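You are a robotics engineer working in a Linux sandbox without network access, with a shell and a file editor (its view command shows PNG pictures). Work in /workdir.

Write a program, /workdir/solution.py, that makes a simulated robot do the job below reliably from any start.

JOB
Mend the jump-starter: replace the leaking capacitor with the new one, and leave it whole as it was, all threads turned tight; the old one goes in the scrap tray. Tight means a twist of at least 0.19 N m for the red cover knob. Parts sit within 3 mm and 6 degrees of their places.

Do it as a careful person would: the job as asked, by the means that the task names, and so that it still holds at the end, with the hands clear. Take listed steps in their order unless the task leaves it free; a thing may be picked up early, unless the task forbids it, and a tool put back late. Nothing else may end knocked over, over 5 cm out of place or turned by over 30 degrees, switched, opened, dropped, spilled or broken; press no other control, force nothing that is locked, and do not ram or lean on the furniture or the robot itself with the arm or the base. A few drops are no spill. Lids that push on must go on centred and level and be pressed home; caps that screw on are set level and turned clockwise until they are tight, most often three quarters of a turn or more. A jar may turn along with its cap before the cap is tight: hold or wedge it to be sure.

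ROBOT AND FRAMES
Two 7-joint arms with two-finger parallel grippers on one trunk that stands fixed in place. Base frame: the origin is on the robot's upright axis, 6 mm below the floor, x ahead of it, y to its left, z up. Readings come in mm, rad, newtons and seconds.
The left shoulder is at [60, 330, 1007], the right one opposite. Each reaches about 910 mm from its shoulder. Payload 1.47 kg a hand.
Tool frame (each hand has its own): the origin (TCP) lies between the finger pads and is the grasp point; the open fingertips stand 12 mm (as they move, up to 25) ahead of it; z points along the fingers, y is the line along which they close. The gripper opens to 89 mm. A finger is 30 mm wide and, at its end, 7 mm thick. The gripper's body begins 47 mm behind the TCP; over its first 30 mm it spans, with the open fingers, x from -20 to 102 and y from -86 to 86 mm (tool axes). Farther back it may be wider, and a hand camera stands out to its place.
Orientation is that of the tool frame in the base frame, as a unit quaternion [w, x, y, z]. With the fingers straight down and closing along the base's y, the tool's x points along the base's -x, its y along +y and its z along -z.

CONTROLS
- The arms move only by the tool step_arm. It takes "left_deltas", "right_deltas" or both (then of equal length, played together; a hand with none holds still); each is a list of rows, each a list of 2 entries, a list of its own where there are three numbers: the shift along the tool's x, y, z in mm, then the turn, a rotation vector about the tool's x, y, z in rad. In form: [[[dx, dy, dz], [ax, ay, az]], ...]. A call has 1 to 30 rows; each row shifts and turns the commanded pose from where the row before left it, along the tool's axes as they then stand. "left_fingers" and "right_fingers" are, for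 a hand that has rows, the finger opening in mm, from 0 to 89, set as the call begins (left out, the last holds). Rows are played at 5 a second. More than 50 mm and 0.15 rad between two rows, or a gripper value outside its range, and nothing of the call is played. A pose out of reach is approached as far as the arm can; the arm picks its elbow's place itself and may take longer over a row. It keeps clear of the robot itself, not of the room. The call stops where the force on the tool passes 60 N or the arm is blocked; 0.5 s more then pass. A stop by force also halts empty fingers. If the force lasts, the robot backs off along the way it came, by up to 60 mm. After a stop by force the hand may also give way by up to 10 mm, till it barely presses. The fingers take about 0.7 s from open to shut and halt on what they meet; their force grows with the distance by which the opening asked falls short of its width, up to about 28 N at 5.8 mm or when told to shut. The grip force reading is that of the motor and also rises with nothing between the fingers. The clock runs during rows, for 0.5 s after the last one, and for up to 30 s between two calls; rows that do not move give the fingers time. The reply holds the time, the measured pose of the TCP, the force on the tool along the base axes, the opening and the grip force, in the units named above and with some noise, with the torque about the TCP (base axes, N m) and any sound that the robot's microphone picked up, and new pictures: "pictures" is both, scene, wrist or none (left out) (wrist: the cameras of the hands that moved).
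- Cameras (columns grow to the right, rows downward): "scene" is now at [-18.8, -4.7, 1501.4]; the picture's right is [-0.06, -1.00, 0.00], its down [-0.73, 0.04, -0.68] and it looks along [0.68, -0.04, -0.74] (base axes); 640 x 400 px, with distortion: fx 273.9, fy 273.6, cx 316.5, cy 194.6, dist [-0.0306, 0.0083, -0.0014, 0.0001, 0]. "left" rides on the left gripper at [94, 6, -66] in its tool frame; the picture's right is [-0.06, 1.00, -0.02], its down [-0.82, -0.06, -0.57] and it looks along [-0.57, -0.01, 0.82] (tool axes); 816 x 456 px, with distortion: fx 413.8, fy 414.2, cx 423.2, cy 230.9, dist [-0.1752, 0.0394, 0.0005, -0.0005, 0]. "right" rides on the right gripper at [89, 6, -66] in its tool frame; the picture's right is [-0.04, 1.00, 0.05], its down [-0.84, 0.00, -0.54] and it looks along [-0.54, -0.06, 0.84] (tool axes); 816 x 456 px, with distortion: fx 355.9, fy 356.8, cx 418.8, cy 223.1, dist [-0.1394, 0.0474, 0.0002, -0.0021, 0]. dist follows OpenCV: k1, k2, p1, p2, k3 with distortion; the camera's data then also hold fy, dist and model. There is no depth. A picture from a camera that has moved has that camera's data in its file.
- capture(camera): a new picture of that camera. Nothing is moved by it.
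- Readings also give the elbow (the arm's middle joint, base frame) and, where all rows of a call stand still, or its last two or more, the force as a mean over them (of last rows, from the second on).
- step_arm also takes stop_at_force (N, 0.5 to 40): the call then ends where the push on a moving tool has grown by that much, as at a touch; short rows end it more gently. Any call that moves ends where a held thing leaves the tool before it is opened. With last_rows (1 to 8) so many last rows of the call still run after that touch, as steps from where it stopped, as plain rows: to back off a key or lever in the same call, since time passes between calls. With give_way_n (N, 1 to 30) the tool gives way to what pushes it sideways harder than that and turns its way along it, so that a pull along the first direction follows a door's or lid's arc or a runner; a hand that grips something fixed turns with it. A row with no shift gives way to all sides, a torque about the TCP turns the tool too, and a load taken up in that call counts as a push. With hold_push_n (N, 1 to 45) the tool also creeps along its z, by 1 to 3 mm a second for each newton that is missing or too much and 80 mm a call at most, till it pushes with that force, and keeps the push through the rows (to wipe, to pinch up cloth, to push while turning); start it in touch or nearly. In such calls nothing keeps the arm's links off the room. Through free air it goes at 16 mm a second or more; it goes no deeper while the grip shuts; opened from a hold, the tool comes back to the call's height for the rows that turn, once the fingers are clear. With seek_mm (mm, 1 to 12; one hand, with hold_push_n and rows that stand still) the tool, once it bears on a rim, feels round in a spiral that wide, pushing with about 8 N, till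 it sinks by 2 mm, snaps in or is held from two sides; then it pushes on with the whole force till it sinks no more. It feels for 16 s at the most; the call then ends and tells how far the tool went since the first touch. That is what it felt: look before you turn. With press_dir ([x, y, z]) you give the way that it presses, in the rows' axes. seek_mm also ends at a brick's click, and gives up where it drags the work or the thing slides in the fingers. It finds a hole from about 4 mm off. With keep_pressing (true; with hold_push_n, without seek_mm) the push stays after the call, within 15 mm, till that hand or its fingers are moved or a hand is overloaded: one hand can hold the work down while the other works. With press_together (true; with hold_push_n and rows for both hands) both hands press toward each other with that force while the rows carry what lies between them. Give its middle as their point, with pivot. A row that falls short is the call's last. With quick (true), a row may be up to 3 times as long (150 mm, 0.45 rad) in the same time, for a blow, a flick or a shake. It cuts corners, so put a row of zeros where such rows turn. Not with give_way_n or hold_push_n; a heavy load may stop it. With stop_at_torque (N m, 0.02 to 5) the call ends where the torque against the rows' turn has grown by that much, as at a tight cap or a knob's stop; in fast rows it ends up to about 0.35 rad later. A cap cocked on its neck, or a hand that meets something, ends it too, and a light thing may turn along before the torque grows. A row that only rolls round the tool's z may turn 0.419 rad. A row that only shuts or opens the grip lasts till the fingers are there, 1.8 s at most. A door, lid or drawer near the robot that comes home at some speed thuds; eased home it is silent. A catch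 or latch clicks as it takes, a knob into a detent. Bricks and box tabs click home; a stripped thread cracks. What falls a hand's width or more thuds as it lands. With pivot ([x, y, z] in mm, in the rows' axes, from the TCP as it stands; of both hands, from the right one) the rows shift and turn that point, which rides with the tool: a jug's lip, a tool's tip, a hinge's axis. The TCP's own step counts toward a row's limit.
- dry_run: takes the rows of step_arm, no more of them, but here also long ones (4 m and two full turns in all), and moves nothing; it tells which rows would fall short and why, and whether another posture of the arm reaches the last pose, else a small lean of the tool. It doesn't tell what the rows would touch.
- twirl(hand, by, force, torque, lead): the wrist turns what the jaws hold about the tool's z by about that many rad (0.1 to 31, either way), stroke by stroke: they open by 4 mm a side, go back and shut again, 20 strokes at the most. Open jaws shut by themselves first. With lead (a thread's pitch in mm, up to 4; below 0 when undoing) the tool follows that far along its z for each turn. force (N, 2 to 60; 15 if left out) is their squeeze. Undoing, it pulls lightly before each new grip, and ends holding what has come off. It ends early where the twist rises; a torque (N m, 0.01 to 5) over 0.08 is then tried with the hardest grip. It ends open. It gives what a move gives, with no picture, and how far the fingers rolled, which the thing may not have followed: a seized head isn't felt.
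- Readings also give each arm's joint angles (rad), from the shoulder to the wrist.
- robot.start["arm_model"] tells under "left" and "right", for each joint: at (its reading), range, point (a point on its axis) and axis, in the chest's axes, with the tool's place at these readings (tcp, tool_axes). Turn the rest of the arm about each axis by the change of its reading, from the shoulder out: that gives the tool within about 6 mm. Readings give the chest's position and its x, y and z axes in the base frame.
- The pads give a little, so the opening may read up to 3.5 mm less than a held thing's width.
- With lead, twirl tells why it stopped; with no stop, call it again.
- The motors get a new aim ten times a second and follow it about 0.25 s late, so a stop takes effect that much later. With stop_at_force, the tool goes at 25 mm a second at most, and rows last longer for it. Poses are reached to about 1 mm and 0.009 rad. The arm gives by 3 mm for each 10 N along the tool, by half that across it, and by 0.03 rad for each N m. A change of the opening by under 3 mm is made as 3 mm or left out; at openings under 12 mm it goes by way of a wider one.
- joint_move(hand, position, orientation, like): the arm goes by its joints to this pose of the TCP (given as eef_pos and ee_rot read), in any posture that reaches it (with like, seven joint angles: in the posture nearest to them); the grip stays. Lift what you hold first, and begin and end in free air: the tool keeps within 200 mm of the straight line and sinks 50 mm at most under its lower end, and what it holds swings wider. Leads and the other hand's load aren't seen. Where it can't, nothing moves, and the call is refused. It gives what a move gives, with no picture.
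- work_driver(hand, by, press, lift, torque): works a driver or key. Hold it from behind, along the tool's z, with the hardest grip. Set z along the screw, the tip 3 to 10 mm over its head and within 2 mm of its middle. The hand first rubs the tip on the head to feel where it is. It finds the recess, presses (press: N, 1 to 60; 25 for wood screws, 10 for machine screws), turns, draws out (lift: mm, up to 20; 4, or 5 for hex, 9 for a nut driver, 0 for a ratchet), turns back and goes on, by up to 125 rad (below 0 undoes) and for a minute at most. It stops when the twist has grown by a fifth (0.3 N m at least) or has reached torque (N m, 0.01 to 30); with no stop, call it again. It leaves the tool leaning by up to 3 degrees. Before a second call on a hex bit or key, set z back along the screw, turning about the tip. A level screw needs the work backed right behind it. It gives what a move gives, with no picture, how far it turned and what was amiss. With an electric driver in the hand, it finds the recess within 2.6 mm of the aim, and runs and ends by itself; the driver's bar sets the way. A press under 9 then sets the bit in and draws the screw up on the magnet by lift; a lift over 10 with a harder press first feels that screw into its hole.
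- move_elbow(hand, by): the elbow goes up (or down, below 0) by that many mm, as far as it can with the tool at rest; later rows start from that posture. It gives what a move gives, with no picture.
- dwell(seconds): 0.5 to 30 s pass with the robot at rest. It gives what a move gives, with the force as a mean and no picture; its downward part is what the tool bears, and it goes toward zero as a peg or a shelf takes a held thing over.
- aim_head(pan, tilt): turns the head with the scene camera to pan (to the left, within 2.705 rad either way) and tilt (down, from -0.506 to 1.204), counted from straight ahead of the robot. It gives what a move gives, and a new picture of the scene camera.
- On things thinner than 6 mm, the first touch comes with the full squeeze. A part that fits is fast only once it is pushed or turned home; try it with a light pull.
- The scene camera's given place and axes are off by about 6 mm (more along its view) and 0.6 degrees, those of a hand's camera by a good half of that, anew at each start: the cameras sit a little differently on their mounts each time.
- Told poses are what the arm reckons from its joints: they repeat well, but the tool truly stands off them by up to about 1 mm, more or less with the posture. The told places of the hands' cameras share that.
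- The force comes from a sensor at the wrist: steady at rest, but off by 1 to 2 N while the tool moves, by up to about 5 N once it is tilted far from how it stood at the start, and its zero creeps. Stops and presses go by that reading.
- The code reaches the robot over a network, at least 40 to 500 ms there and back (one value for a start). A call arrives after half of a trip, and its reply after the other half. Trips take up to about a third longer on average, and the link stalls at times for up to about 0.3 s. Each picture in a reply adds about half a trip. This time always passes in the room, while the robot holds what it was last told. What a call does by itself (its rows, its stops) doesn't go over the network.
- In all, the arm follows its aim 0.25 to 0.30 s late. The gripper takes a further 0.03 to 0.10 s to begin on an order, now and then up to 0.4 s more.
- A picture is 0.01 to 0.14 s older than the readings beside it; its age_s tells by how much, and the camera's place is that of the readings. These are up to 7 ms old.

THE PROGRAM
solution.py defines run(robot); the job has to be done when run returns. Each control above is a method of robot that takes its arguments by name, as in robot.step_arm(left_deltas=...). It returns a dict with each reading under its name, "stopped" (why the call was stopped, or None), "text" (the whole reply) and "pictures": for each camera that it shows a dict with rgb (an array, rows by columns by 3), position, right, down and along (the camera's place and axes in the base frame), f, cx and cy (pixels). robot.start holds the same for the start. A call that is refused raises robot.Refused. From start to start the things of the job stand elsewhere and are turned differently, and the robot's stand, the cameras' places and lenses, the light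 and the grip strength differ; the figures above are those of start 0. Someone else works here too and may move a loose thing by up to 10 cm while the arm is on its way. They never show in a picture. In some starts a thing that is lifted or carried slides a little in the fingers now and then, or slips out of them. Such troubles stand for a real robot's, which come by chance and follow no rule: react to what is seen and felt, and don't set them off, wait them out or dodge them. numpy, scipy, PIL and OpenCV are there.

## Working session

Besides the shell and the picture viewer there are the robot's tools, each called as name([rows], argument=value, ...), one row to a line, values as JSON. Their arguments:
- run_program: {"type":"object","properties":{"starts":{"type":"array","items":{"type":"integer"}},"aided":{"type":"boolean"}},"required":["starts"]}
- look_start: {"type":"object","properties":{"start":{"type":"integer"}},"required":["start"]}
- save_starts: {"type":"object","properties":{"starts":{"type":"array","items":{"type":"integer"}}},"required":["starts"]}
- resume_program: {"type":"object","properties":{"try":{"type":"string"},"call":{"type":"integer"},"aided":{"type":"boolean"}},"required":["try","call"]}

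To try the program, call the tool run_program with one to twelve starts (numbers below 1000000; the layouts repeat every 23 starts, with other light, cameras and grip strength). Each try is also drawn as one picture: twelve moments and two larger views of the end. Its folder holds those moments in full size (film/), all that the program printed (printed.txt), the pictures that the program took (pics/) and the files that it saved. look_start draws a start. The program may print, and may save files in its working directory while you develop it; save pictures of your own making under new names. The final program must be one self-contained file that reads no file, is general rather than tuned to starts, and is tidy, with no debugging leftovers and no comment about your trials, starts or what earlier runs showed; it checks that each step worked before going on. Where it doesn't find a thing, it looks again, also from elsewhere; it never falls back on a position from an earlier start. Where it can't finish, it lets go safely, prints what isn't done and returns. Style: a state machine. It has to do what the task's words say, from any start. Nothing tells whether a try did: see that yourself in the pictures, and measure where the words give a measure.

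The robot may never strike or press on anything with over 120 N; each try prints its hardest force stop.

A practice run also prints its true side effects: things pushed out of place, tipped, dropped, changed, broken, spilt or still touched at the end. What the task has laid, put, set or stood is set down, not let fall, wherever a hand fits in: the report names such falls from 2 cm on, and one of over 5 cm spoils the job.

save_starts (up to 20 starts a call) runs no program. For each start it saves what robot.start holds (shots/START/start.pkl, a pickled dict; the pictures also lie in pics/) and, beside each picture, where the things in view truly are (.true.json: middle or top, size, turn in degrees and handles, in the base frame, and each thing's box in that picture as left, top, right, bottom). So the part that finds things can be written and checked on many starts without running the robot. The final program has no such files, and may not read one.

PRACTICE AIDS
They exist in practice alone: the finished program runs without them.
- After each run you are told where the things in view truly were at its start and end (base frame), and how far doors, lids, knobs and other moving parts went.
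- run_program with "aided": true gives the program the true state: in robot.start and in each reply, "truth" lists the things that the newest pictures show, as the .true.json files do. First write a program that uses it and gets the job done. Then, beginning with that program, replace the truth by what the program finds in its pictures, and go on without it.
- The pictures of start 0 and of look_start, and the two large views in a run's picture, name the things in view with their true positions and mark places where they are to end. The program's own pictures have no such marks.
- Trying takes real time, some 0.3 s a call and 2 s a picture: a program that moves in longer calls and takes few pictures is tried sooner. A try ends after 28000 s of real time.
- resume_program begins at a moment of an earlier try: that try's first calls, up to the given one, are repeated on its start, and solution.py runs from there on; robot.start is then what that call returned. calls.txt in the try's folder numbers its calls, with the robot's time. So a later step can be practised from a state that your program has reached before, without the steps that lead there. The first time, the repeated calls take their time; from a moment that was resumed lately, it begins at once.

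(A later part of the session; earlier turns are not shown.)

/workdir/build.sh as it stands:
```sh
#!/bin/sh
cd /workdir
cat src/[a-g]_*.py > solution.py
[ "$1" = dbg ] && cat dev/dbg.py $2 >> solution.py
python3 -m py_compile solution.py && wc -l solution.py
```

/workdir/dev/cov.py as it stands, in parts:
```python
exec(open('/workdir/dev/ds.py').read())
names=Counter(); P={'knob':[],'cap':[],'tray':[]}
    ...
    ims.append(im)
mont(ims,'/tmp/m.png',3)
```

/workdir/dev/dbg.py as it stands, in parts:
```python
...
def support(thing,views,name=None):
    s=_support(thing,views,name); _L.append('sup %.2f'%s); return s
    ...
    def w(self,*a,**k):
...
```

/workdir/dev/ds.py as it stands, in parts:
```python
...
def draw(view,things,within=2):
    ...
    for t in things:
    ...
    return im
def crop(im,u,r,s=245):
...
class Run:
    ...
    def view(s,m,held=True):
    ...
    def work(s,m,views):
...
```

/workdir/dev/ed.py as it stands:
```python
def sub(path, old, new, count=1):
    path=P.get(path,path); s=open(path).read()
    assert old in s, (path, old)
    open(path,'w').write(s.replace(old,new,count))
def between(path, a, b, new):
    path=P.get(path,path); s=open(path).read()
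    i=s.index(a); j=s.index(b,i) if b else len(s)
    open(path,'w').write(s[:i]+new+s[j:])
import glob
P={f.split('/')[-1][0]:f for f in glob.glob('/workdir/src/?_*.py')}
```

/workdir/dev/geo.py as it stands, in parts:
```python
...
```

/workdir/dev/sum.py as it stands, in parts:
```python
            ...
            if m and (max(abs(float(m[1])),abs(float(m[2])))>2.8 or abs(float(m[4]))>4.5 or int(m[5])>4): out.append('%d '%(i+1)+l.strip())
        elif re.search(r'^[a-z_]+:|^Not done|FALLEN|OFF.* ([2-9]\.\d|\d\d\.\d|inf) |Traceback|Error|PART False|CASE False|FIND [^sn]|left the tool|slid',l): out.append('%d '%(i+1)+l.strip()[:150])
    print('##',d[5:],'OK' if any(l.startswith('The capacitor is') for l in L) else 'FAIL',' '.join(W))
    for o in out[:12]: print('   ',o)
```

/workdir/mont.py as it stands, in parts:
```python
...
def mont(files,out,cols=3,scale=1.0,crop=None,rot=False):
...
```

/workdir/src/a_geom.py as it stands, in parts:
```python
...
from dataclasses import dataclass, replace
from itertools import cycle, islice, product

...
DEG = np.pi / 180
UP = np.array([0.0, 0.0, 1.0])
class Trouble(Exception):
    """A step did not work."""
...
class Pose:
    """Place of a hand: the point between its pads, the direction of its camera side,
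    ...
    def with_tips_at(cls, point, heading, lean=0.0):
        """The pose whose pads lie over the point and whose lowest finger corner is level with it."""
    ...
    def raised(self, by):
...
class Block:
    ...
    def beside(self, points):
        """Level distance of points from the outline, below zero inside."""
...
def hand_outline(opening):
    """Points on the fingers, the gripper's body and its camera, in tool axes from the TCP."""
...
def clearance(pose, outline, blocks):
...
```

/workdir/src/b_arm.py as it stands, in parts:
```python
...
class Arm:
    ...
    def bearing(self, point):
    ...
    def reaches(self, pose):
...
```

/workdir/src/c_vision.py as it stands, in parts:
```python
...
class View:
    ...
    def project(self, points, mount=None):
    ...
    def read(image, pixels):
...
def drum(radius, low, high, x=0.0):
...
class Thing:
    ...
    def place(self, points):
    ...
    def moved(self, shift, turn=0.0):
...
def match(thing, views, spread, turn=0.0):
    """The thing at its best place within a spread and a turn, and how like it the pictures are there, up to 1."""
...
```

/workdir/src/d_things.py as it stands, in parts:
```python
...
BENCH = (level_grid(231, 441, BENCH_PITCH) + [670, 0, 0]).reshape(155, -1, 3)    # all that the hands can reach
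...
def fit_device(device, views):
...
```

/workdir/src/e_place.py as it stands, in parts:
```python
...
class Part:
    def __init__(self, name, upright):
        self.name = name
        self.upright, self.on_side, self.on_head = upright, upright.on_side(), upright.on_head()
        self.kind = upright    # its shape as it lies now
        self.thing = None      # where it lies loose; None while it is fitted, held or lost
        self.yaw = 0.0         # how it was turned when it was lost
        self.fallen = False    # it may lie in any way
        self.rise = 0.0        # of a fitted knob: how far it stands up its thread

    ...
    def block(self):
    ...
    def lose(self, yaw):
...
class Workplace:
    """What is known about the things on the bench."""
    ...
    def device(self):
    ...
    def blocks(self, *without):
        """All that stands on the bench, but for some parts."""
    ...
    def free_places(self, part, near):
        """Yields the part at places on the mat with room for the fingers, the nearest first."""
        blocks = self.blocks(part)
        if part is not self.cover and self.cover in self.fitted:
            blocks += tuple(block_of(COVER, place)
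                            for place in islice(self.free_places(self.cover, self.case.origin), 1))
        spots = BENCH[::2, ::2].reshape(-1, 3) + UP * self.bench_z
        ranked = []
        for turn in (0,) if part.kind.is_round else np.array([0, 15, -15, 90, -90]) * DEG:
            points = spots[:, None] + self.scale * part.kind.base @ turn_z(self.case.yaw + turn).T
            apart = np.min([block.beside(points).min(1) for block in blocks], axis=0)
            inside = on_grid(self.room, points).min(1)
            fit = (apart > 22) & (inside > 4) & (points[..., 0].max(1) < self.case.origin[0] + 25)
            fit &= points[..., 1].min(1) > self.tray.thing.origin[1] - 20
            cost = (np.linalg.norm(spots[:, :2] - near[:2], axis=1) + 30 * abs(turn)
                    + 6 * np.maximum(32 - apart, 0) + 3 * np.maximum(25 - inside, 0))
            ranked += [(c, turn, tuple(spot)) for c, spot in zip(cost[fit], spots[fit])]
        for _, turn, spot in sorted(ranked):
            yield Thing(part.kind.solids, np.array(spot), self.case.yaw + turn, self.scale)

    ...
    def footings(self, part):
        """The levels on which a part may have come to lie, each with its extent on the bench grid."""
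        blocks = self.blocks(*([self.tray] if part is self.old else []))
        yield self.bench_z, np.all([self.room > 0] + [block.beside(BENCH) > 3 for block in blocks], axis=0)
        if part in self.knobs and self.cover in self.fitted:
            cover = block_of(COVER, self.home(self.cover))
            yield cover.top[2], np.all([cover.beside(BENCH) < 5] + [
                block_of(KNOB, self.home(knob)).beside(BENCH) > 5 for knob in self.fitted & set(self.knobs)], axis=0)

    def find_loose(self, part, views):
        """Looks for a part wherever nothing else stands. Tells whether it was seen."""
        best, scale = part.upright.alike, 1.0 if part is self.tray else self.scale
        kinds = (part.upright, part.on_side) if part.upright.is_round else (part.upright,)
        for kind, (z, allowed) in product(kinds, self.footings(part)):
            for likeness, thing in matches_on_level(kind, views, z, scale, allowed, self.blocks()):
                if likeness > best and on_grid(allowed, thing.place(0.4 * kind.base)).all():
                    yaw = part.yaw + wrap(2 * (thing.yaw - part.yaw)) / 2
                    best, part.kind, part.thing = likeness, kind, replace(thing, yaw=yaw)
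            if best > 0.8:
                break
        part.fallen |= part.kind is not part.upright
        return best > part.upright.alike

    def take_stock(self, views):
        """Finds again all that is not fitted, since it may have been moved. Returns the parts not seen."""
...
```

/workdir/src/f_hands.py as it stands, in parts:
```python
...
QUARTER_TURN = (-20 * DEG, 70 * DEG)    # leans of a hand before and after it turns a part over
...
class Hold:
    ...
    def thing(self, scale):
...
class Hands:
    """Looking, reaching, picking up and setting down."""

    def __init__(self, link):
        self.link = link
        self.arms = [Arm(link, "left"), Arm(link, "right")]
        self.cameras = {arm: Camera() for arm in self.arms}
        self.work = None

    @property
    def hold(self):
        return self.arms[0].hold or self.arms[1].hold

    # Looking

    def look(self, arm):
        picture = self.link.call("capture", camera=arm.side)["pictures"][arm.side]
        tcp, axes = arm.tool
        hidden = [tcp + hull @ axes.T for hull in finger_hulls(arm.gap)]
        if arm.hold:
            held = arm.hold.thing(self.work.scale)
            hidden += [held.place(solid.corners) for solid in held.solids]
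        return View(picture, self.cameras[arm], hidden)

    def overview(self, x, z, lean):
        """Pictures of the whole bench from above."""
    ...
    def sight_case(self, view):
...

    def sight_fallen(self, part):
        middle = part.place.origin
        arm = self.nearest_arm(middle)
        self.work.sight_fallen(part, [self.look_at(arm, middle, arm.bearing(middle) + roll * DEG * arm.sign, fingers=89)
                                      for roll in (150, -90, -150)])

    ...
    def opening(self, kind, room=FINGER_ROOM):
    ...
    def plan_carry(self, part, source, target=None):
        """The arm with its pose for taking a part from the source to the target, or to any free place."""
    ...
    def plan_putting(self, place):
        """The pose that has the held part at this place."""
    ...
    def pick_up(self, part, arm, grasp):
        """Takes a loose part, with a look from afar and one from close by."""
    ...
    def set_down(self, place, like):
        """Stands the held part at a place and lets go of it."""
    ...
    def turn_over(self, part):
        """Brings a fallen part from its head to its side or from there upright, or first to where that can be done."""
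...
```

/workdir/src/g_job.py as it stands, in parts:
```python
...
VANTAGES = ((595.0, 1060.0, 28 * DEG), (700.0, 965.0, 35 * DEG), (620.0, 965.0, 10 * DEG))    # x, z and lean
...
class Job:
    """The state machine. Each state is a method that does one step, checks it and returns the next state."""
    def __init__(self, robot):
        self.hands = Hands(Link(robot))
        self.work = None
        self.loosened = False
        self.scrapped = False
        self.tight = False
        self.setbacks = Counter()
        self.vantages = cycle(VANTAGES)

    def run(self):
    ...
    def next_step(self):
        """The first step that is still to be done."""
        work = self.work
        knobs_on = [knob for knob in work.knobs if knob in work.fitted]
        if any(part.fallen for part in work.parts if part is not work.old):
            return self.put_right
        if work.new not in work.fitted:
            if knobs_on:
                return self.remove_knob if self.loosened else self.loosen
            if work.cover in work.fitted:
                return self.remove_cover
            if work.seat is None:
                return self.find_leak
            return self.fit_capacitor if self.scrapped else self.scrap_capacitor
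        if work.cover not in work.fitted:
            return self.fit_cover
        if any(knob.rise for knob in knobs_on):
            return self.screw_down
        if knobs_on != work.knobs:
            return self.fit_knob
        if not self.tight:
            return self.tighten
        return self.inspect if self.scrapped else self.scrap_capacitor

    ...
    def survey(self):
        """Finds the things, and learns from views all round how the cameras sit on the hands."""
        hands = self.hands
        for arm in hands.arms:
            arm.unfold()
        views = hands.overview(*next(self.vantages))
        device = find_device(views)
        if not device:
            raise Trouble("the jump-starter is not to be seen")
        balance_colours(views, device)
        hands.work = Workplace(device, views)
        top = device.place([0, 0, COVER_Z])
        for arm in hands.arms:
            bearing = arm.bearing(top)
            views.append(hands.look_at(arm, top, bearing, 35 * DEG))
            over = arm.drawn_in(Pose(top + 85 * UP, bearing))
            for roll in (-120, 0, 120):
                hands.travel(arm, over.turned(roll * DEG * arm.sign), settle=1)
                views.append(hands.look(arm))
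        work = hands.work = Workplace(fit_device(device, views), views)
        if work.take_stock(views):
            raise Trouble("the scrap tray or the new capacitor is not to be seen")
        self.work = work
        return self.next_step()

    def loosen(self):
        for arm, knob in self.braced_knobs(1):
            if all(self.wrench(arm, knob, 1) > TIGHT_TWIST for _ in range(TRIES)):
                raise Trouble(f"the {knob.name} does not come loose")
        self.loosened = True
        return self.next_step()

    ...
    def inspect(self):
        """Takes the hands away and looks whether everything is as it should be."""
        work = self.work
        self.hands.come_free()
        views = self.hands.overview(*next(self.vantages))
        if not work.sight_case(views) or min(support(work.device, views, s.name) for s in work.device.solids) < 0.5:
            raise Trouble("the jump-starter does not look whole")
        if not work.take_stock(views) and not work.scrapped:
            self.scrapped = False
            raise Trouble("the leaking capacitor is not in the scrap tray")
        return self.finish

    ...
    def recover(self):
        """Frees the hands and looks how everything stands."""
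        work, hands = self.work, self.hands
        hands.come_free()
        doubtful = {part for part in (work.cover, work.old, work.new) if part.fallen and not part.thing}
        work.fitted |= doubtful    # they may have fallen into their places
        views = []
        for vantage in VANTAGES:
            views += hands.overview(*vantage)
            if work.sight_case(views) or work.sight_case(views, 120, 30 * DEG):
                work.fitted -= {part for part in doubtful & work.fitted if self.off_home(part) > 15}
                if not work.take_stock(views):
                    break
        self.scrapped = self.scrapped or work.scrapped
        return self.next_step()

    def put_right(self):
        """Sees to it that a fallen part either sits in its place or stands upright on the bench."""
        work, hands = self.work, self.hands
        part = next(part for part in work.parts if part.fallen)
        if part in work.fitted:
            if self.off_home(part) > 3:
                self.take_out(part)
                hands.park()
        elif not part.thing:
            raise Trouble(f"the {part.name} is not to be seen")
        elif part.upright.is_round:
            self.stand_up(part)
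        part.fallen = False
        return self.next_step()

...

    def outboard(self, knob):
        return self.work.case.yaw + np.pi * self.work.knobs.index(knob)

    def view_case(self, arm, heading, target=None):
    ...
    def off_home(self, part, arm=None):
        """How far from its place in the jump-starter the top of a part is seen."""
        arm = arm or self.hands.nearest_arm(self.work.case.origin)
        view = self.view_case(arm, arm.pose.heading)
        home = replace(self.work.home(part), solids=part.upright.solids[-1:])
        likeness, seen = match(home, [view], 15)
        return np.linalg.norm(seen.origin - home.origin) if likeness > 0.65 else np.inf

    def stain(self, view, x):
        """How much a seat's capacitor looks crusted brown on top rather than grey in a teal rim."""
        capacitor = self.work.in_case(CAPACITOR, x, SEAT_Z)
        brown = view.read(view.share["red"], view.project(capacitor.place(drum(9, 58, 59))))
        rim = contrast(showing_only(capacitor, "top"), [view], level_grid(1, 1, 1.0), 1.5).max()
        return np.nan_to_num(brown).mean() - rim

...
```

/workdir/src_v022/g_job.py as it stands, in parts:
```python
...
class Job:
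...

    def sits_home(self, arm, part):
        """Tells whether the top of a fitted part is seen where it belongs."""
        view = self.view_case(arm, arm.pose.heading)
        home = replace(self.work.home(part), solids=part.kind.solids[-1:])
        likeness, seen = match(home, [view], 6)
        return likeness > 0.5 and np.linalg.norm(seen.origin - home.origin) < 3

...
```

```bash
cd /workdir && sed -n '236,244p' runs/025_start88/log.txt | cut -c1-420; sed -n '240,242p;258,260p' runs/025_start93/log.txt | cut -c1-400; sed -n '499,504p' runs/025_start91/log.txt | cut -c1-200; cat > /tmp/a.py <<'E'
exec(open('dev/ds.py').read())
ims=[]
for d,p in (('runs/025_start88','old'),('runs/025_start87','new')):
    R=Run(d); S=[m for m in R.M if 'survey' in m['why']][-12:]; V=[R.view(m) for m in S]
    m=[m for m in R.M if 'off_home' in m['why']][0]; w=R.work(m,V); v=R.view(m); w.sight_case([v]); p=getattr(w,p)
    home=replace(w.home(p),solids=p.upright.solids[-1:]); l,s=match(home,[v],15)
    ims.append(crop(draw(v,[home,s]),v.project(home.place([0,0,50])),100,330))
    if len(ims)==1: ims.append(cv2.cvtColor(np.uint8((w.room[::-1,::-1]>0)*60+w.room[::-1,::-1]),cv2.COLOR_GRAY2BGR))
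R=Run('runs/025_start91'); S=[m for m in R.M if 'inspect' in m['why']][:4]; V=[R.view(m) for m in S]; w=R.work(S[0],V); print(w.sight_case(V),[(s.name,support(w.device,V,s.name)) for s in w.device.solids])
for v in (V[0],V[1],V[3]): ims.append(crop(draw(v,[w.device]),v.project(w.case.place([0,0,50])),200,330))
mont(ims,'/tmp/m.png',3)
E
python3 /tmp/a.py
```

```text
199 PIC left look/look_at/view_case
   CASE True [689.9 137.1 749.0] 87.63 s0.976 err [0.7 1.1] yaw 0.6 z -0.0 tilt 0 srch 0.93[1 1] sup 0.92
   OFF leaking capacitor inf srch 0.82[-9 14] sup 0.32
   PART True scrap tray [676.7 -85.5 749.0] err [-0.3 -3.5] yaw 0.3 z -0.0 tilt 0 srch 0.73[-4 -4] sup 0.55
   PART True new capacitor [607.5 80.3 749.0] err [0.5 0.3] yaw -84.4 z -0.0 tilt 0 srch 0.46[0 1] sup 0.77
   PART True cover [595.0 213.0 749.0] err [0.0 -0.0] yaw 0.5 z -0.0 tilt 0 srch 0.97[0 0] sup 0.99
   PART True left knob [691.5 273.6 749.0] err [0.5 0.6] yaw -70.7 z -0.0 tilt 0 srch 1.00[0 0] sup 0.98
   PART True right knob [613.9 8.4 749.0] err [-0.1 0.4] yaw -74.2 z -0.0 tilt 0 srch 1.00[1 0] sup 0.99
   FIND leaking capacitor side ('[595.3 -195.4 749.0]', 'err [-96.7 -372.4] yaw 3.1 z -17.0 tilt 0') srch 0.42[-8 4] sup 0.44 srch 0.48[0 -20] sup 0.55 srch 0.24[7 -14] sup 0.38 srch 0.27[-8 -2] sup 0.19 srch 0.45[4 21] sup 0.43 srch 0.40[20 -16] sup 0.40 srch 0.73[9 -29] sup 0.58 srch 0.69[-19 26] sup 0.58 srch 0.73[7 -25] sup 0.69 srch 0.60[17 -26] sup 0.54
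   PART False new capacitor [802.9 196.1 742.6] err [-44.1 54.1] yaw -2.3 z 1.6 tilt 0 srch 0.00[0 0] sup 0.00
   PART True cover [607.0 121.6 742.6] err [-1.0 -0.4] yaw -0.2 z 1.6 tilt 0 srch 0.91[0 -1] sup 0.98
   PART True left knob [672.8 284.2 742.6] err [-1.2 0.2] yaw 29.2 z 1.6 tilt 0 srch 1.00[0 -1] sup 1.00
   PART False new capacitor [802.9 196.1 742.6] err [-44.1 54.1] yaw -2.3 z 1.6 tilt 0 srch 0.00[0 0] sup 0.00
   PART True cover [607.0 121.6 742.6] err [-1.0 -0.4] yaw -0.2 z 1.6 tilt 0 srch 0.94[0 0] sup 0.96
   PART True left knob [672.8 284.1 742.6] err [-1.2 0.1] yaw 36.1 z 1.6 tilt 0 srch 0.99[0 0] sup 0.98
399 l t815 travel/overview/inspect [700.0 49.7 964.7] h0.2 l35.0 e[-0.0 -0.3 -0.3] F[-0.7 0.3 0.4] tw-0.02 g 88.7
400 PIC left look/overview/inspect
   CASE True [660.1 -41.8 750.9] 88.75 s1.117 err [-1.1 0.3] yaw -0.3 z 0.9 tilt 0 srch 0.92[1 0] sup 1.00
inspect: the jump-starter does not look whole
    sup 0.98 sup 1.00 sup 0.36 sup 1.00
401 l t819 withdraw/come_free/recover [560.3 428.9 970.0] h60.0 l-0.1 e[0.3 -1.1 0.0] F[-0.2 0.4 0.3] tw-0.01 g 88.7
True [('knob 0', np.float64(0.9767441860465116)), ('knob 1', np.float64(1.0)), ('cover', np.float64(0.36036036036036034)), ('case', np.float64(1.0))]
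```

View /tmp/m.png

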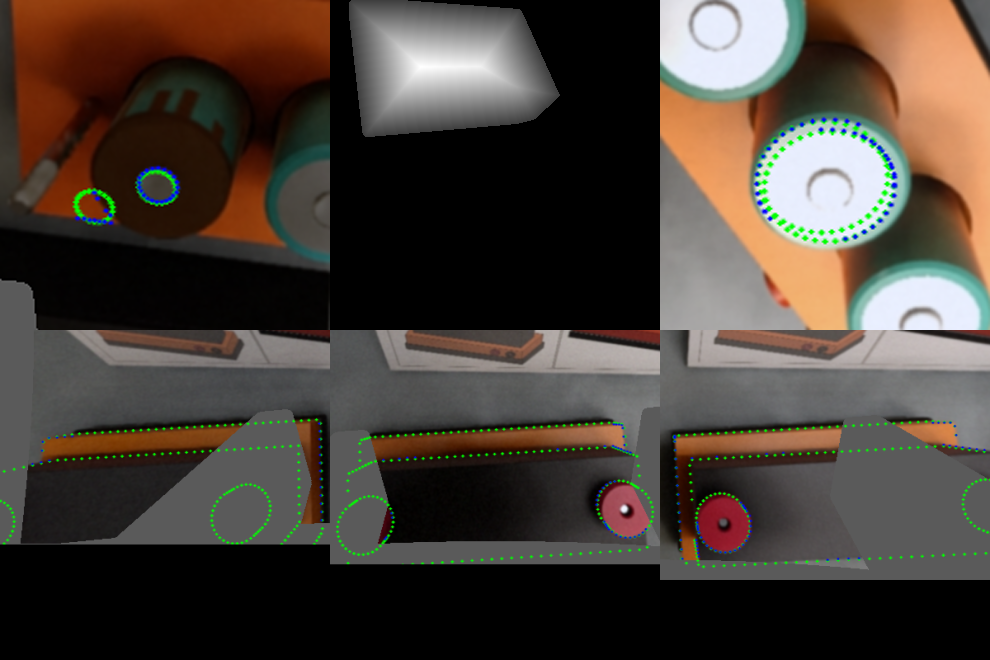

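```bash
cd /workdir && grep "FIND new" runs/025_start93/log.txt | cut -c1-380; cat > /tmp/a.py <<'E'
exec(open('dev/ds.py').read())
ims=[]
for d in sorted(glob.glob('runs/025*'))[:9]:
    R=Run(d); S=[m for m in R.M if 'survey' in m['why']][-12:]; V=[R.view(m) for m in S]
    w=R.work([m for m in R.M if 'loosen' in m['why']][0],V); v=V[2]
    im=np.nan_to_num(v.read(v.raw,v.project(BENCH+UP*w.bench_z))*v.camera.gain).clip(0,255).astype(np.uint8)
    im[(w.room>0)&(w.room<4)]=(255,0,255); ims.append(im[::-1,::-1,::-1].copy())
mont(ims,'/tmp/m.png',3,1.15)
E
python3 /tmp/a.py
```

```text
   FIND new capacitor up ('[802.9 196.1 742.6]', 'err [-1.1 0.1] yaw -2.3 z 1.6 tilt 0') srch 0.61[8 8] sup 0.66 srch 0.19[1 -11] sup 0.08 srch 0.12[-6 -3] sup 0.14 srch 0.01[0 0] sup 0.03 srch 0.54[14 10] sup 0.23 srch 0.29[-8 -29] sup 0.15 srch 0.02[12 -3] sup 0.11
   FIND new capacitor up None srch 0.16[1 -9] sup 0.10 srch 0.02[16 9] sup 0.00 srch 0.15[16 18] sup 0.00 srch 0.13[25 -29] sup 0.03 srch 0.25[-7 -31] sup 0.24
   FIND new capacitor up ('[845.9 142.1 742.6]', 'err [-1.1 0.1] yaw -18.5 z 1.6 tilt 0') srch 0.62[8 4] sup 0.76 srch 0.15[-8 -17] sup 0.07 srch 0.48[12 13] sup 0.26 srch 0.26[-7 -31] sup 0.15 srch 0.10[5 -22] sup 0.07
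```

View /tmp/m.png

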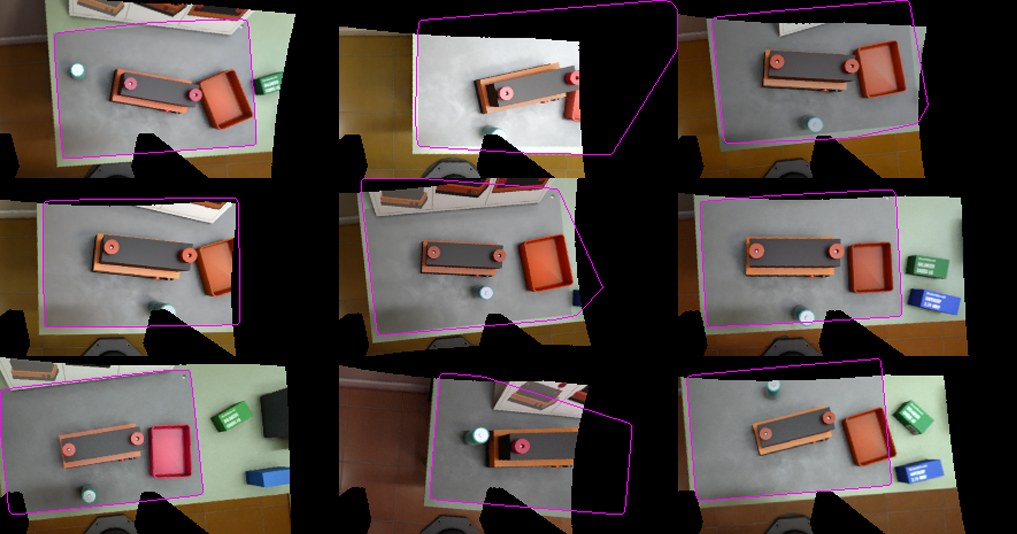

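```bash
cd /workdir && cat > /tmp/a.py <<'E'
exec(open('dev/ds.py').read())
from multiprocessing import Pool
def one(d):
    R=Run(d); S=[m for m in R.M if 'survey' in m['why']][-12:]; V=[R.view(m) for m in S[:4]]; out=[]
    def off(m,name,tag):
        w=R.work(m,V); v=R.view(m)
        if w.seat is None or not w.sight_case([v]): return
        p=getattr(w,name); h=replace(w.home(p),among=w.blocks(p,w.old,w.new,w.cover)); r=[]
        if not np.isfinite(v.read(v.raw[...,0],v.project(h.place(drum(16,59,59))))).all(): return
        for t,sp in ((replace(h,solids=h.solids[-1:],among=()),3),(h,3),(h,15)):
            l,s=match(t,[v],sp); r+=[l,np.linalg.norm(s.origin-h.origin)]
        out.append((name+tag,d[-2:],r))
    for m in R.M:
        y=m['why']
        if 'view_case' in y and 'scrap_capacitor' in y or 'off_home' in y and '88' in d: off(m,'old','T')
        if y[0]=='put_in' or y[:2]==['look_at','scrap_capacitor'] or y[0]=='scrap_capacitor' or 'pick_up' in y and 'new capacitor' in [l[0] for l in m['loose']]: off(m,'old','F'); off(m,'new','F')
        if ('sits_home' in y or 'off_home' in y) and 'new capacitor' in dict(m['fitted']) and 'cover' not in dict(m['fitted']): off(m,'new','T')
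    return out
O=sum(Pool(6).map(one,sorted(glob.glob('runs/02[25]*'))[1:]),[])
for k in ('oldT','oldF','newT','newF'):
    a=np.array([r for t,d,r in O if t==k]); print(k,len(a),a.min(0),np.median(a,0),a.max(0))
print([o for o in O if o[1] in('87','88') and o[0][-1]=='T'])
E
python3 /tmp/a.py | sed 's/np.float64//g; s/\(\.[0-9][0-9]\)[0-9]*/\1/g'
```

```text
oldT 20 [0.76 0.38 0.67 0.13 0.67 0.15] [1.   0.78 0.8  0.77 0.8  0.78] [1.   1.27 0.83 1.23 0.84 1.23]
oldF 13 [0.17 2.42 0.15 1.66 0.21 1.66] [ 0.27  8.92  0.32  6.11  0.37 12.55] [ 0.53 10.86  0.48 13.83  0.53 25.83]
newT 19 [0.45 0.06 0.41 0.17 0.41 0.17] [1.   0.53 0.78 0.46 0.78 0.46] [1.   2.92 0.87 0.87 0.87 0.87]
newF 13 [0.   0.   0.01 0.22 0.04 0.22] [ 0.07  8.19  0.07  5.17  0.14 19.13] [ 0.26 14.92  0.15 13.4   0.19 23.01]
[('oldT', '87', [(0.97), (0.85), (0.81), (0.82), (0.81), (0.82)]), ('newT', '87', [(0.45), (2.92), (0.40), (0.43), (0.40), (0.43)]), ('newT', '87', [(0.99), (0.59), (0.86), (0.55), (0.86), (0.55)]), ('newT', '87', [(0.99), (0.61), (0.86), (0.56), (0.86), (0.56)]), ('oldT', '88', [(0.83), (0.72), (0.82), (0.55), (0.82), (0.55)]), ('oldT', '88', [(0.80), (0.66), (0.73), (0.90), (0.74), (0.90)])]
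```

```bash
cd /workdir && cat > /tmp/e.py <<'E'
exec(open('/workdir/dev/ed.py').read())
between('g','        home = replace(self.work.home(part), solids','    def stain','''        return self.work.off_home(part, view)

''')
sub('g','''        view = self.view_case(arm, arm.pose.heading)
        return self.work.off_home(part, view)
''','''        return self.work.off_home(part, [self.view_case(arm, arm.pose.heading)])
''')
sub('g','''        """How far from its place in the jump-starter the top of a part is seen."""
''','')
sub('e','''    def sight_fallen(''','''    def off_home(self, part, views):
        """How far from its place in the jump-starter a part is seen."""
        home = replace(self.home(part), among=() if part is self.cover else self.blocks(self.old, self.new))
        likeness, seen = match(home, views, 15)
        return np.linalg.norm(seen.origin - home.origin) if likeness > 0.58 else np.inf

    def sight_fallen(''')
between('e','        yield self.bench_z, np.all(','        if part in self.knobs and','''        area = self.room > 0
        if part.astray and self.tray.thing:    # what lies beyond the tray belongs to other work
            area &= BENCH[..., 1] > self.tray.thing.origin[1] - 55
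        yield self.bench_z, np.all([area] + [block.beside(BENCH) > 3 for block in blocks], axis=0)
''')
sub('e','if part.upright.is_round else (part.upright,)','if part.astray and part.upright.is_round else (part.upright,)')
sub('e','''        part.fallen |= part.kind is not part.upright
''','')
sub('e','self.fallen = False    # it may lie in any way','self.astray = False    # it has fallen or was missed, and may lie in any way')
for k in 'bg':
    s=open(P[k]).read().replace('part.fallen','part.astray'); open(P[k],'w').write(s)
sub('g','''        self.vantages = cycle(VANTAGES)
''','')
sub('a','import cycle, islice','import islice')
sub('g','views = hands.overview(*next(self.vantages))','views = self.overview(self.survey)')
sub('g','views = self.hands.overview(*next(self.vantages))','views = self.overview(self.inspect)')
sub('g','''    def outboard(''','''    def overview(self, state):
        """Pictures of the bench, from another vantage each time that the state has failed."""
        return self.hands.overview(*VANTAGES[self.setbacks[state] % len(VANTAGES)])

    def outboard(''')
between('g','        work = hands.work = Workplace(fit_device','    def loosen','''        self.work = hands.work = Workplace(fit_device(device, views), views)
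        if self.work.take_stock(views):
            raise Trouble("the scrap tray or the new capacitor is not to be seen")
        return self.next_step()

''')
between('g','        doubtful = {part','    def put_right','''        lost = {part for part in (work.cover, work.new if self.scrapped else work.old) if part.astray and not part.thing}
        work.fitted |= lost    # they may have fallen into their places
        views, missed = [], None
        for vantage in VANTAGES:
            views += hands.overview(*vantage)
            if work.sight_case(views) or work.sight_case(views, 120, 30 * DEG):
                work.fitted -= {part for part in lost & work.fitted if self.off_home(part) > 15}
                missed = work.take_stock(views)
                if not missed:
                    break
        if missed is None:
            raise Trouble("the jump-starter is not to be seen")
        for part in missed:
            part.astray = True
        self.scrapped = self.scrapped or work.scrapped
        return self.next_step()

''')
sub('g','''        if any(part.astray for part in work.parts if part is not work.old):
''','''        if work.strays:
''')
sub('g','part = next(part for part in work.parts if part.astray)','part = work.strays[0]')
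sub('e','''    @property
    def device(self):''','''    @property
    def strays(self):
        """The parts gone astray that are still needed upright."""
        return [part for part in (self.new, self.cover, *self.knobs) if part.astray]

    @property
    def device(self):''')
E
python3 /tmp/e.py; ./build.sh; python3 dev/lint.py; cat > /tmp/a.py <<'E'
exec(open('dev/ds.py').read())
from multiprocessing import Pool
def one(d):
    R=Run(d); S=[m for m in R.M if 'survey' in m['why']][-12:]; V=[R.view(m) for m in S[:4]]; out=[]
    for m in R.M:
        y=m['why']
        if 'sits_home' in y or 'off_home' in y or 'find_leak' in y:
            w=R.work(m,V); v=R.view(m); t=w.cover in w.fitted; w.fitted.add(w.cover); ok=w.sight_case([v]); h=w.home(w.cover); l,s=match(h,[v],15)
            out.append((t,[ok,l,np.linalg.norm(s.origin-h.origin),np.linalg.norm(w.case.origin-m['case'][0])]))
    return out
O=sum(Pool(6).map(one,sorted(glob.glob('runs/02[25]*'))[1:]),[])
for k in (True,False):
    a=np.array([r for t,r in O if t==k]); print(k,len(a),a[:,0].mean(),a.min(0),np.median(a,0),a.max(0))
E
python3 /tmp/a.py
```

```text
1747 solution.py
long 1505
True 18 1.0 [1.   0.79 0.16 0.09] [1.   0.83 0.8  0.63] [ 1.    0.88  1.4  11.9 ]
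False 41 1.0 [1.   0.22 0.55 0.03] [ 1.    0.35 15.21  0.42] [ 1.    0.45 24.27 17.86]
```

```bash
cd /workdir && cat > /tmp/a.py <<'E'
exec(open('dev/ds.py').read())
for d in ('025_start87','025_start88','025_start93','022_start74','025_start91'):
    R=Run('runs/'+d); S=[m for m in R.M if 'recover' in m['why'] and 'overview' in m['why']][:4]; V=[R.view(m) for m in S]
    w=R.work(S[0],V); w.sight_case(V); r=[]
    for p in (w.cover,w.old,w.new):
        h=replace(w.home(p),among=() if p is w.cover else w.blocks(w.old,w.new)); l,s=match(h,V,15); r.append('%s %.2f/%.1f'%(p.name[:3],l,np.linalg.norm(s.origin-h.origin)))
    print(d,r)
E
python3 /tmp/a.py
```

```text
025_start87 ['cov 0.24/19.3', 'lea 0.62/0.8', 'new 0.81/0.3']
025_start88 ['cov 0.23/24.5', 'lea 0.88/0.4', 'new 0.11/24.7']
025_start93 ['cov 0.22/21.3', 'lea 0.36/11.0', 'new 0.13/17.5']
022_start74 ['cov 0.20/1.1', 'lea 0.47/0.7', 'new 0.10/14.0']
025_start91 ['cov 0.73/0.8', 'lea 0.13/9.3', 'new 0.00/0.0']
```

```bash
cd /workdir && cat > /tmp/e.py <<'E'
exec(open('/workdir/dev/ed.py').read())
between('g','        lost = {part','    def put_right','''        capacitor = work.new if self.scrapped else work.old
        lost = {part for part in (work.cover, capacitor) if part.astray and not part.thing}
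        work.fitted |= lost    # they may have fallen into their places
        views, missed = [], None
        for vantage in VANTAGES:
            views += hands.overview(*vantage)
            if work.sight_case(views, 21) or work.sight_case(views, 120, 30 * DEG):
                work.fitted -= {part for part in lost if work.off_home(part, views) > 15}
                missed = work.take_stock(views)
                if not missed:
                    break
        if missed is None or not work.tray.thing:
            raise Trouble("the jump-starter or the scrap tray is not to be seen")
        for part in missed:
            part.astray = True
        self.scrapped = self.scrapped or work.scrapped
        return self.next_step()

''')
sub('e','self.tray.thing.origin[1] - 20','self.tray.place.origin[1] - 20')
E
python3 /tmp/e.py; cat > dev/y1.py <<'E'


# ---- practice only: lays parts on other faces
_done=set(); _rng=[None]
def _scatter(J,part):
    H=J.hands; W=J.work; rng=_rng[0]
    for _ in range(30):
        near=W.case.origin+[rng.uniform(-130,0),rng.uniform(-100,180),0]
        place=replace(next(W.free_places(part,near)),yaw=rng.uniform(-np.pi,np.pi))
        try: plan=H.plan_carry(part,part.place,place)
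        except Trouble: continue
        H.pick_up(part,*plan); H.set_down(place,H.plan_putting(place)); return
def _upset(J,part,head):
    H=J.hands; print('upset: begin',part.name,head)
    try:
        for _ in range(4):
            H.turn_over(part); H.sight_fallen(part)
            if part.kind is part.on_head or part.kind is part.on_side and not head: break
            if part.kind is part.on_side:
                part.thing=part.thing.moved(0,np.pi)
        _scatter(J,part)
    finally:
        part.lose(0.0); part.astray=True
    raise Trouble('upset done')
_rk,_fc=Job.remove_cover,Job.fit_capacitor
def remove_cover(J):
    if _rng[0] is None: _rng[0]=np.random.default_rng(int(J.work.case.origin[1]*100)%9973)
    if 'k' not in _done: _done.add('k'); _upset(J,J.work.knobs[_rng[0].integers(2)],_rng[0].random()<.6)
    return _rk(J)
def fit_capacitor(J):
    if 'c' not in _done: _done.add('c'); _upset(J,J.work.new,False)
    return _fc(J)
Job.remove_cover,Job.fit_capacitor=remove_cover,fit_capacitor
def fit_cover(J): print('The capacitor is in')
Job.fit_cover=fit_cover
E
python3 - <<'E'
exec(open('/workdir/dev/ed.py').read())
sub('/workdir/dev/sum.py','out[:12]','out[:int(__import__("os").environ.get("N",12))]')
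sub('/workdir/dev/sum.py',"l.strip()[:150]","re.sub(r' srch.*','',l.strip())[:130]")
sub('/workdir/dev/sum.py',"|left the tool|slid","|slid")
E
./build.sh; python3 dev/lint.py; ./build.sh dbg dev/y1.py
```

```text
1748 solution.py
1862 solution.py
```

run_program(starts=[84,89,91,96], aided=true)

```text
start 84: the program ran to its end; ended at 705 s after 358 calls; force stops 0; side effects: none; picture: runs/026_start84/film.png
truly, at the start (base frame, mm): capacitor middle [709.0, 239.0, 762.0], turned 38.0 degrees; black cover middle [662.0, 62.0, 793.0], turned -100.0 degrees; red cover knob middle [674.0, 129.0, 821.0], turned -100.0 degrees; red cover knob middle [650.0, -4.0, 821.0], turned -100.0 degrees; jump scrap top [641.0, -124.0, 736.0], turned -67.0 degrees; scrap tray middle [641.0, -124.0, 747.0], turned -67.0 degrees; boxed cell middle [574.0, -338.0, 753.0], turned -119.0 degrees; card pack middle [683.0, -251.0, 744.0], turned -73.0 degrees; jump-starter case middle [661.0, 63.0, 778.0], turned -100.0 degrees; shipping label middle [688.0, -446.0, 807.0], turned -86.0 degrees
truly, at the end (base frame, mm): capacitor middle [668.0, 101.0, 779.0], turned -99.0 degrees; capacitor middle [661.0, 60.0, 779.0], turned 97.0 degrees; capacitor middle [655.0, 19.0, 779.0], turned -99.0 degrees; black cover middle [566.0, 81.0, 753.0], turned -99.0 degrees; red cover knob middle [650.0, 207.0, 739.0], turned 35.0 degrees; red cover knob middle [568.0, 249.0, 739.0], turned -22.0 degrees; leaking capacitor middle [643.0, -120.0, 766.0], turned 131.0 degrees; jump scrap top [641.0, -124.0, 736.0], turned -67.0 degrees; jump-starter case middle [660.0, 60.0, 778.0], turned -99.0 degrees; shipping label middle [688.0, -446.0, 807.0], turned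 -86.0 degrees; scrap tray middle [641.0, -124.0, 747.0], turned -67.0 degrees; boxed cell middle [574.0, -338.0, 753.0], turned -119.0 degrees; label feeder middle [721.0, -444.0, 769.0], turned -86.0 degrees; leaflet middle [929.0, 42.0, 865.0], turned -97.0 degrees; shipping box left bottom flap middle [684.0, -599.0, 740.0], turned to 0.0 degrees (shut 90.0, open 0.0); card pack middle [683.0, -251.0, 744.0], turned -73.0 degrees
truly, parts that move: shipping box left bottom flap turns from 90 (shut) to 0 (open) degrees: 0 at the start, 0 to 0 on the way, 0 at the end; shipping box front bottom flap turns from 90 (shut) to 0 (open) degrees: 0 at the start, 0 to 0 on the way, 0 at the end; shipping box left wall turns from 90 (shut) to 0 (open) degrees: 2 at the start, 2 to 2 on the way, 2 at the end; shipping box back bottom flap turns from 90 (shut) to 0 (open) degrees: 0 at the start, 0 to 0 on the way, 0 at the end; shipping box right bottom flap turns from 90 (shut) to 0 (open) degrees: -0 at the start, -0 to -0 on the way, -0 at the end; shipping box left top flap turns from 90 (shut) to 0 (open) degrees: 0 at the start, 0 to 0 on the way, 0 at the end

start 89: the program ran to its end; ended at 472 s after 238 calls; force stops 0; side effects: none; picture: runs/026_start89/film.png
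truly, at the start (base frame, mm): capacitor middle [553.0, 125.0, 775.0], turned 20.0 degrees; black cover middle [693.0, 158.0, 811.0], turned -90.0 degrees; red cover knob middle [693.0, 236.0, 843.0], turned -90.0 degrees; red cover knob middle [692.0, 81.0, 843.0], turned -90.0 degrees; jump scrap top [667.0, -47.0, 745.0], turned -87.0 degrees; boxed cell middle [583.0, -204.0, 759.0], turned -103.0 degrees; scrap tray middle [667.0, -47.0, 755.0], turned -87.0 degrees; jump-starter case middle [692.0, 158.0, 793.0], turned -90.0 degrees; card pack middle [669.0, -195.0, 753.0], turned -99.0 degrees
truly, at the end (base frame, mm): capacitor middle [692.0, 206.0, 795.0], turned -90.0 degrees; capacitor middle [692.0, 159.0, 795.0], turned -90.0 degrees; capacitor middle [692.0, 111.0, 795.0], turned 24.0 degrees; black cover middle [589.0, 260.0, 765.0], turned -90.0 degrees; red cover knob middle [690.0, 315.0, 749.0], turned 42.0 degrees; red cover knob middle [595.0, 63.0, 749.0], turned 141.0 degrees; leaking capacitor middle [668.0, -48.0, 779.0], turned -9.0 degrees; jump scrap top [667.0, -47.0, 745.0], turned -87.0 degrees; jump-starter case middle [691.0, 159.0, 793.0], turned -90.0 degrees; shipping label middle [703.0, -363.0, 816.0], turned -87.0 degrees; scrap tray middle [667.0, -47.0, 755.0], turned -87.0 degrees; label feeder middle [735.0, -361.0, 778.0], turned -87.0 degrees; shipping box left bottom flap middle [664.0, -573.0, 749.0], turned to 0.0 degrees (shut 90.0, open 0.0); shipping box front bottom flap middle [669.0, -603.0, 743.0], turned to 0.0 degrees (shut 90.0, open 0.0); leaflet middle [971.0, 17.0, 873.0], turned -84.0 degrees; boxed cell middle [583.0, -204.0, 759.0], turned -103.0 degrees
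truly, parts that move: shipping box left bottom flap turns from 90 (shut) to 0 (open) degrees: 0 at the start, 0 to 0 on the way, 0 at the end; shipping box front bottom flap turns from 90 (shut) to 0 (open) degrees: 0 at the start, 0 to 0 on the way, 0 at the end; shipping box left wall turns from 90 (shut) to 0 (open) degrees: 2 at the start, 2 to 2 on the way, 2 at the end; shipping box left top flap turns from 90 (shut) to 0 (open) degrees: 0 at the start, 0 to 0 on the way, 0 at the end; shipping box back bottom flap turns from 90 (shut) to 0 (open) degrees: 0 at the start, 0 to 0 on the way, 0 at the end; shipping box front top flap turns from 90 (shut) to 0 (open) degrees: 0 at the start, 0 to 0 on the way, 0 at the end; shipping box back wall turns from 90 (shut) to 0 (open) degrees: 178 at the start, 178 to 178 on the way, 178 at the end

start 91: the program ran to its end; ended at 701 s after 350 calls; force stops 0; side effects: none; picture: runs/026_start91/film.png
truly, at the start (base frame, mm): capacitor middle [687.0, 97.0, 783.0], turned 125.0 degrees; black cover middle [661.0, -42.0, 818.0], turned -89.0 degrees; red cover knob middle [659.0, 34.0, 850.0], turned -89.0 degrees; red cover knob middle [663.0, -118.0, 850.0], turned -89.0 degrees; jump scrap top [631.0, -257.0, 753.0], turned -103.0 degrees; boxed cell middle [522.0, -430.0, 767.0], turned -84.0 degrees; scrap tray middle [631.0, -257.0, 763.0], turned -103.0 degrees; jump-starter case middle [660.0, -42.0, 801.0], turned -89.0 degrees; card pack middle [665.0, -386.0, 761.0], turned -73.0 degrees
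truly, at the end (base frame, mm): capacitor middle [660.0, 4.0, 802.0], turned -89.0 degrees; capacitor middle [661.0, -42.0, 803.0], turned 142.0 degrees; capacitor middle [662.0, -89.0, 802.0], turned -89.0 degrees; black cover middle [560.0, -81.0, 774.0], turned -89.0 degrees; red cover knob middle [619.0, 112.0, 758.0], turned -159.0 degrees; red cover knob middle [563.0, 95.0, 758.0], turned -177.0 degrees; leaking capacitor middle [632.0, -257.0, 787.0], turned -128.0 degrees; jump scrap top [631.0, -257.0, 753.0], turned -103.0 degrees; jump-starter case middle [660.0, -42.0, 801.0], turned -89.0 degrees; shipping label middle [618.0, -544.0, 825.0], turned -95.0 degrees; boxed cell middle [522.0, -430.0, 767.0], turned -84.0 degrees; label feeder middle [651.0, -547.0, 787.0], turned -95.0 degrees; leaflet middle [838.0, -176.0, 882.0], turned -95.0 degrees; card pack middle [665.0, -386.0, 761.0], turned -73.0 degrees; scrap tray middle [631.0, -257.0, 763.0], turned -103.0 degrees; shipping box left wall middle [641.0, -738.0, 758.0], turned to 2.0 degrees (shut 90.0, open 0.0)
truly, parts that move: shipping box left wall turns from 90 (shut) to 0 (open) degrees: 2 at the start, 2 to 2 on the way, 2 at the end; shipping box left bottom flap turns from 90 (shut) to 0 (open) degrees: 0 at the start, 0 to 0 on the way, 0 at the end; shipping box left top flap turns from 90 (shut) to 0 (open) degrees: 0 at the start, 0 to 0 on the way, 0 at the end; shipping box front bottom flap turns from 90 (shut) to 0 (open) degrees: 0 at the start, 0 to 0 on the way, 0 at the end

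start 96: the program ran to its end; ended at 873 s after 380 calls; force stops 0; side effects: none; picture: runs/026_start96/film.png
truly, at the start (base frame, mm): capacitor middle [691.0, 232.0, 781.0], turned -123.0 degrees; black cover middle [707.0, 45.0, 814.0], turned -85.0 degrees; red cover knob middle [701.0, 117.0, 844.0], turned -85.0 degrees; red cover knob middle [714.0, -28.0, 844.0], turned -85.0 degrees; jump scrap top [652.0, -130.0, 752.0], turned -86.0 degrees; boxed cell middle [589.0, -259.0, 767.0], turned -130.0 degrees; scrap tray middle [652.0, -130.0, 763.0], turned -86.0 degrees; card pack middle [676.0, -293.0, 760.0], turned -131.0 degrees; jump-starter case middle [706.0, 44.0, 798.0], turned -85.0 degrees
truly, at the end (base frame, mm): capacitor middle [704.0, 89.0, 799.0], turned 148.0 degrees; capacitor middle [707.0, 44.0, 799.0], turned -85.0 degrees; capacitor middle [711.0, 0.0, 799.0], turned -85.0 degrees; black cover middle [602.0, 46.0, 771.0], turned -85.0 degrees; red cover knob middle [581.0, 233.0, 756.0], turned 16.0 degrees; red cover knob middle [577.0, 179.0, 756.0], turned 21.0 degrees; leaking capacitor middle [653.0, -129.0, 784.0], turned -53.0 degrees; jump scrap top [652.0, -130.0, 752.0], turned -86.0 degrees; jump-starter case middle [706.0, 44.0, 798.0], turned -85.0 degrees; shipping label middle [678.0, -460.0, 823.0], turned -90.0 degrees; scrap tray middle [652.0, -130.0, 763.0], turned -86.0 degrees; leaflet middle [931.0, 32.0, 881.0], turned -93.0 degrees; label feeder middle [711.0, -460.0, 786.0], turned -90.0 degrees; boxed cell middle [589.0, -259.0, 767.0], turned -130.0 degrees; card pack middle [676.0, -293.0, 760.0], turned -131.0 degrees; shipping box left bottom flap middle [605.0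, -601.0, 757.0], turned to 0.0 degrees (shut 90.0, open 0.0)
truly, parts that move: shipping box left bottom flap turns from 90 (shut) to 0 (open) degrees: 0 at the start, 0 to 0 on the way, 0 at the end; shipping box front bottom flap turns from 90 (shut) to 0 (open) degrees: 0 at the start, 0 to 0 on the way, 0 at the end; shipping box left wall turns from 90 (shut) to 0 (open) degrees: 2 at the start, 2 to 2 on the way, 2 at the end; shipping box back bottom flap turns from 90 (shut) to 0 (open) degrees: 0 at the start, 0 to 0 on the way, 0 at the end; shipping box left top flap turns from 90 (shut) to 0 (open) degrees: 0 at the start, 0 to 0 on the way, 0 at the end; shipping box right bottom flap turns from 90 (shut) to 0 (open) degrees: -0 at the start, -0 to -0 on the way, -0 at the end
```

```bash
cd /workdir && N=60 python3 dev/sum.py runs/026* | grep -v HELD
```

```text
## 026_start84 OK l+.05 r+.07
    193 upset: begin right knob True
    228 FALLEN right knob head [576.2 239.3 731.6] -96 err [0.2 -0.7] yaw 67.5 z -0.4 tilt 180
    252 remove_cover: upset done
    268 FIND right knob up ('[560.0 -27.3 731.6]', '')
    278 FALLEN right knob head [560.4 -27.5 731.6] -4 
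    314 FALLEN right knob up [568.1 248.7 731.6] -85 err [0.1 -0.3] yaw -63.5 z -0.4 tilt 0
    378 PART False leaking capacitor [642.9 -121.1 735.6] err [-0.1 -1.1] yaw -18.3 z -0.4 tilt 0
    379 scrap_capacitor: the leaking capacitor is not where it was
    398 upset: begin new capacitor False
    399 fit_capacitor: there is no room to turn the new capacitor over
    425 FALLEN new capacitor up [708.4 238.0 731.6] -11 err [-0.6 -1.0] yaw -49.3 z -0.4 tilt 0
## 026_start89 OK l+.06 r+.07
    166 upset: begin left knob False
    167 remove_cover: there is no room to turn the left knob over
    182 FIND left knob up ('[690.1 315.5 740.9]', 'err [0.1 0.5] yaw -43.1 z -0.1 tilt 0')
    191 FALLEN left knob up [690.3 315.2 740.9] -1 err [0.3 0.2] yaw -43.4 z -0.1 tilt 0
    250 upset: begin new capacitor False
    251 fit_capacitor: there is no room to turn the new capacitor over
    277 FALLEN new capacitor up [552.5 125.1 740.9] 4 err [-0.5 0.1] yaw -15.6 z -0.1 tilt 0
## 026_start91 OK r+.03 l+.02
    184 upset: begin right knob True
    218 FALLEN right knob side [564.8 150.3 751.1] 81 err [0.8 1.3] yaw 89.7 z 2.1 tilt 90
    250 FALLEN right knob head [571.8 154.2 751.1] -95 err [0.8 -0.8] yaw -89.3 z 1.1 tilt 180
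    274 remove_cover: upset done
    290 FIND right knob up ('[565.3 57.7 751.1]', 'err [0.3 -0.3] yaw -87.9 z 1.1 tilt 180')
    299 FALLEN right knob head [565.5 57.5 751.1] -4 err [0.5 -0.5] yaw -82.4 z 1.1 tilt 180
    332 FALLEN right knob up [563.5 94.4 751.1] -110 err [0.5 -0.6] yaw 67.4 z 1.1 tilt 0
    390 upset: begin new capacitor False
    391 fit_capacitor: there is no room to turn the new capacitor over
    417 FALLEN new capacitor up [687.1 96.7 751.1] 2 err [0.1 -0.3] yaw 57.5 z 1.1 tilt 0
## 026_start96 OK l+.03 r+.05
    186 upset: begin left knob False
    219 FALLEN left knob side [600.9 217.4 749.2] 90 err [-0.1 0.4] yaw -89.7 z 6.2 tilt 90
    246 remove_cover: upset done
    261 FIND left knob side ('[637.5 181.6 749.2]', 'err [2.5 -1.4] yaw -88.7 z 5.2 tilt 90')
    270 FALLEN left knob side [637.8 181.3 749.2] -12 err [2.8 -1.7] yaw -89.7 z 5.2 tilt 90
    301 FALLEN left knob side [605.9 230.9 749.2] -89 err [-0.1 -3.1] yaw -88.8 z 2.2 tilt 90
    333 FALLEN left knob side [568.3 231.0 749.2] -90 err [0.3 -3.0] yaw 89.6 z 5.2 tilt 90
    368 FALLEN left knob up [581.8 231.4 749.2] -93 err [0.8 -1.6] yaw 71.2 z 1.2 tilt 0
    427 upset: begin new capacitor False
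    428 fit_capacitor: there is no room to turn the new capacitor over
    454 FALLEN new capacitor up [691.5 230.7 749.2] -18 err [0.5 -1.3] yaw -74.6 z 1.2 tilt 0
```

```bash
cd /workdir && cat > dev/t8.py <<'E'
exec(open('/workdir/dev/ds.py').read())
from multiprocessing import Pool
class L: readings={'left_ee_rot':[0,0,1,0],'right_ee_rot':[0,0,1,0],'left_eef_pos':[0,0,0],'right_eef_pos':[0,0,0]}
def setup(d,state):
    R=Run(d); S=[m for m in R.M if 'survey' in m['why']][-12:]; V=[R.view(m) for m in S]
    H=Hands(L); H.work=R.work([m for m in R.M if state in m['why']][0],V); return H
def plot(H,pts=()):
    w=H.work; im=cv2.cvtColor(np.uint8((w.room>0)*60+(w.room>45)*40),cv2.COLOR_GRAY2BGR)
    for b in w.blocks(): im[b.beside(BENCH)<0]=(0,0,min(255,100+int(b.top[2]-w.bench_z)*2))
    for p,c in pts:
        i=np.round((p-BENCH[0,0])[:2]/3).astype(int); im[i[0],i[1]]=c
    return im[::-1,::-1].copy()
E
cat > /tmp/a.py <<'E'
exec(open('dev/t8.py').read())
def one(d):
    H=setup(d,'find_leak'); w=H.work; part=w.new; arm=H.arms[0]; pts=[]
    outline,obstacles=hand_outline(H.opening(part.kind)),w.obstacles(part)
    for place in w.free_places(part,part.place.origin):
        h=arm.bearing(place.origin)-80*DEG
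        poses=[Pose.with_tips_at(place.origin+4*UP,h,l) for l in QUARTER_TURN]
        r=all(arm.reaches(p.raised(130)) for p in poses); c=min(clearance(p,outline,obstacles) for p in poses)
        pts.append((place.origin,(0,255,0) if r and c>5 else (255,100,0) if r else (255,255,255)))
    return plot(H,pts)
mont(Pool(6).map(one,sorted(glob.glob('runs/025*'))[:9]),'/tmp/m.png',3,1.15)
E
python3 /tmp/a.py
```

```text
(no output)
```

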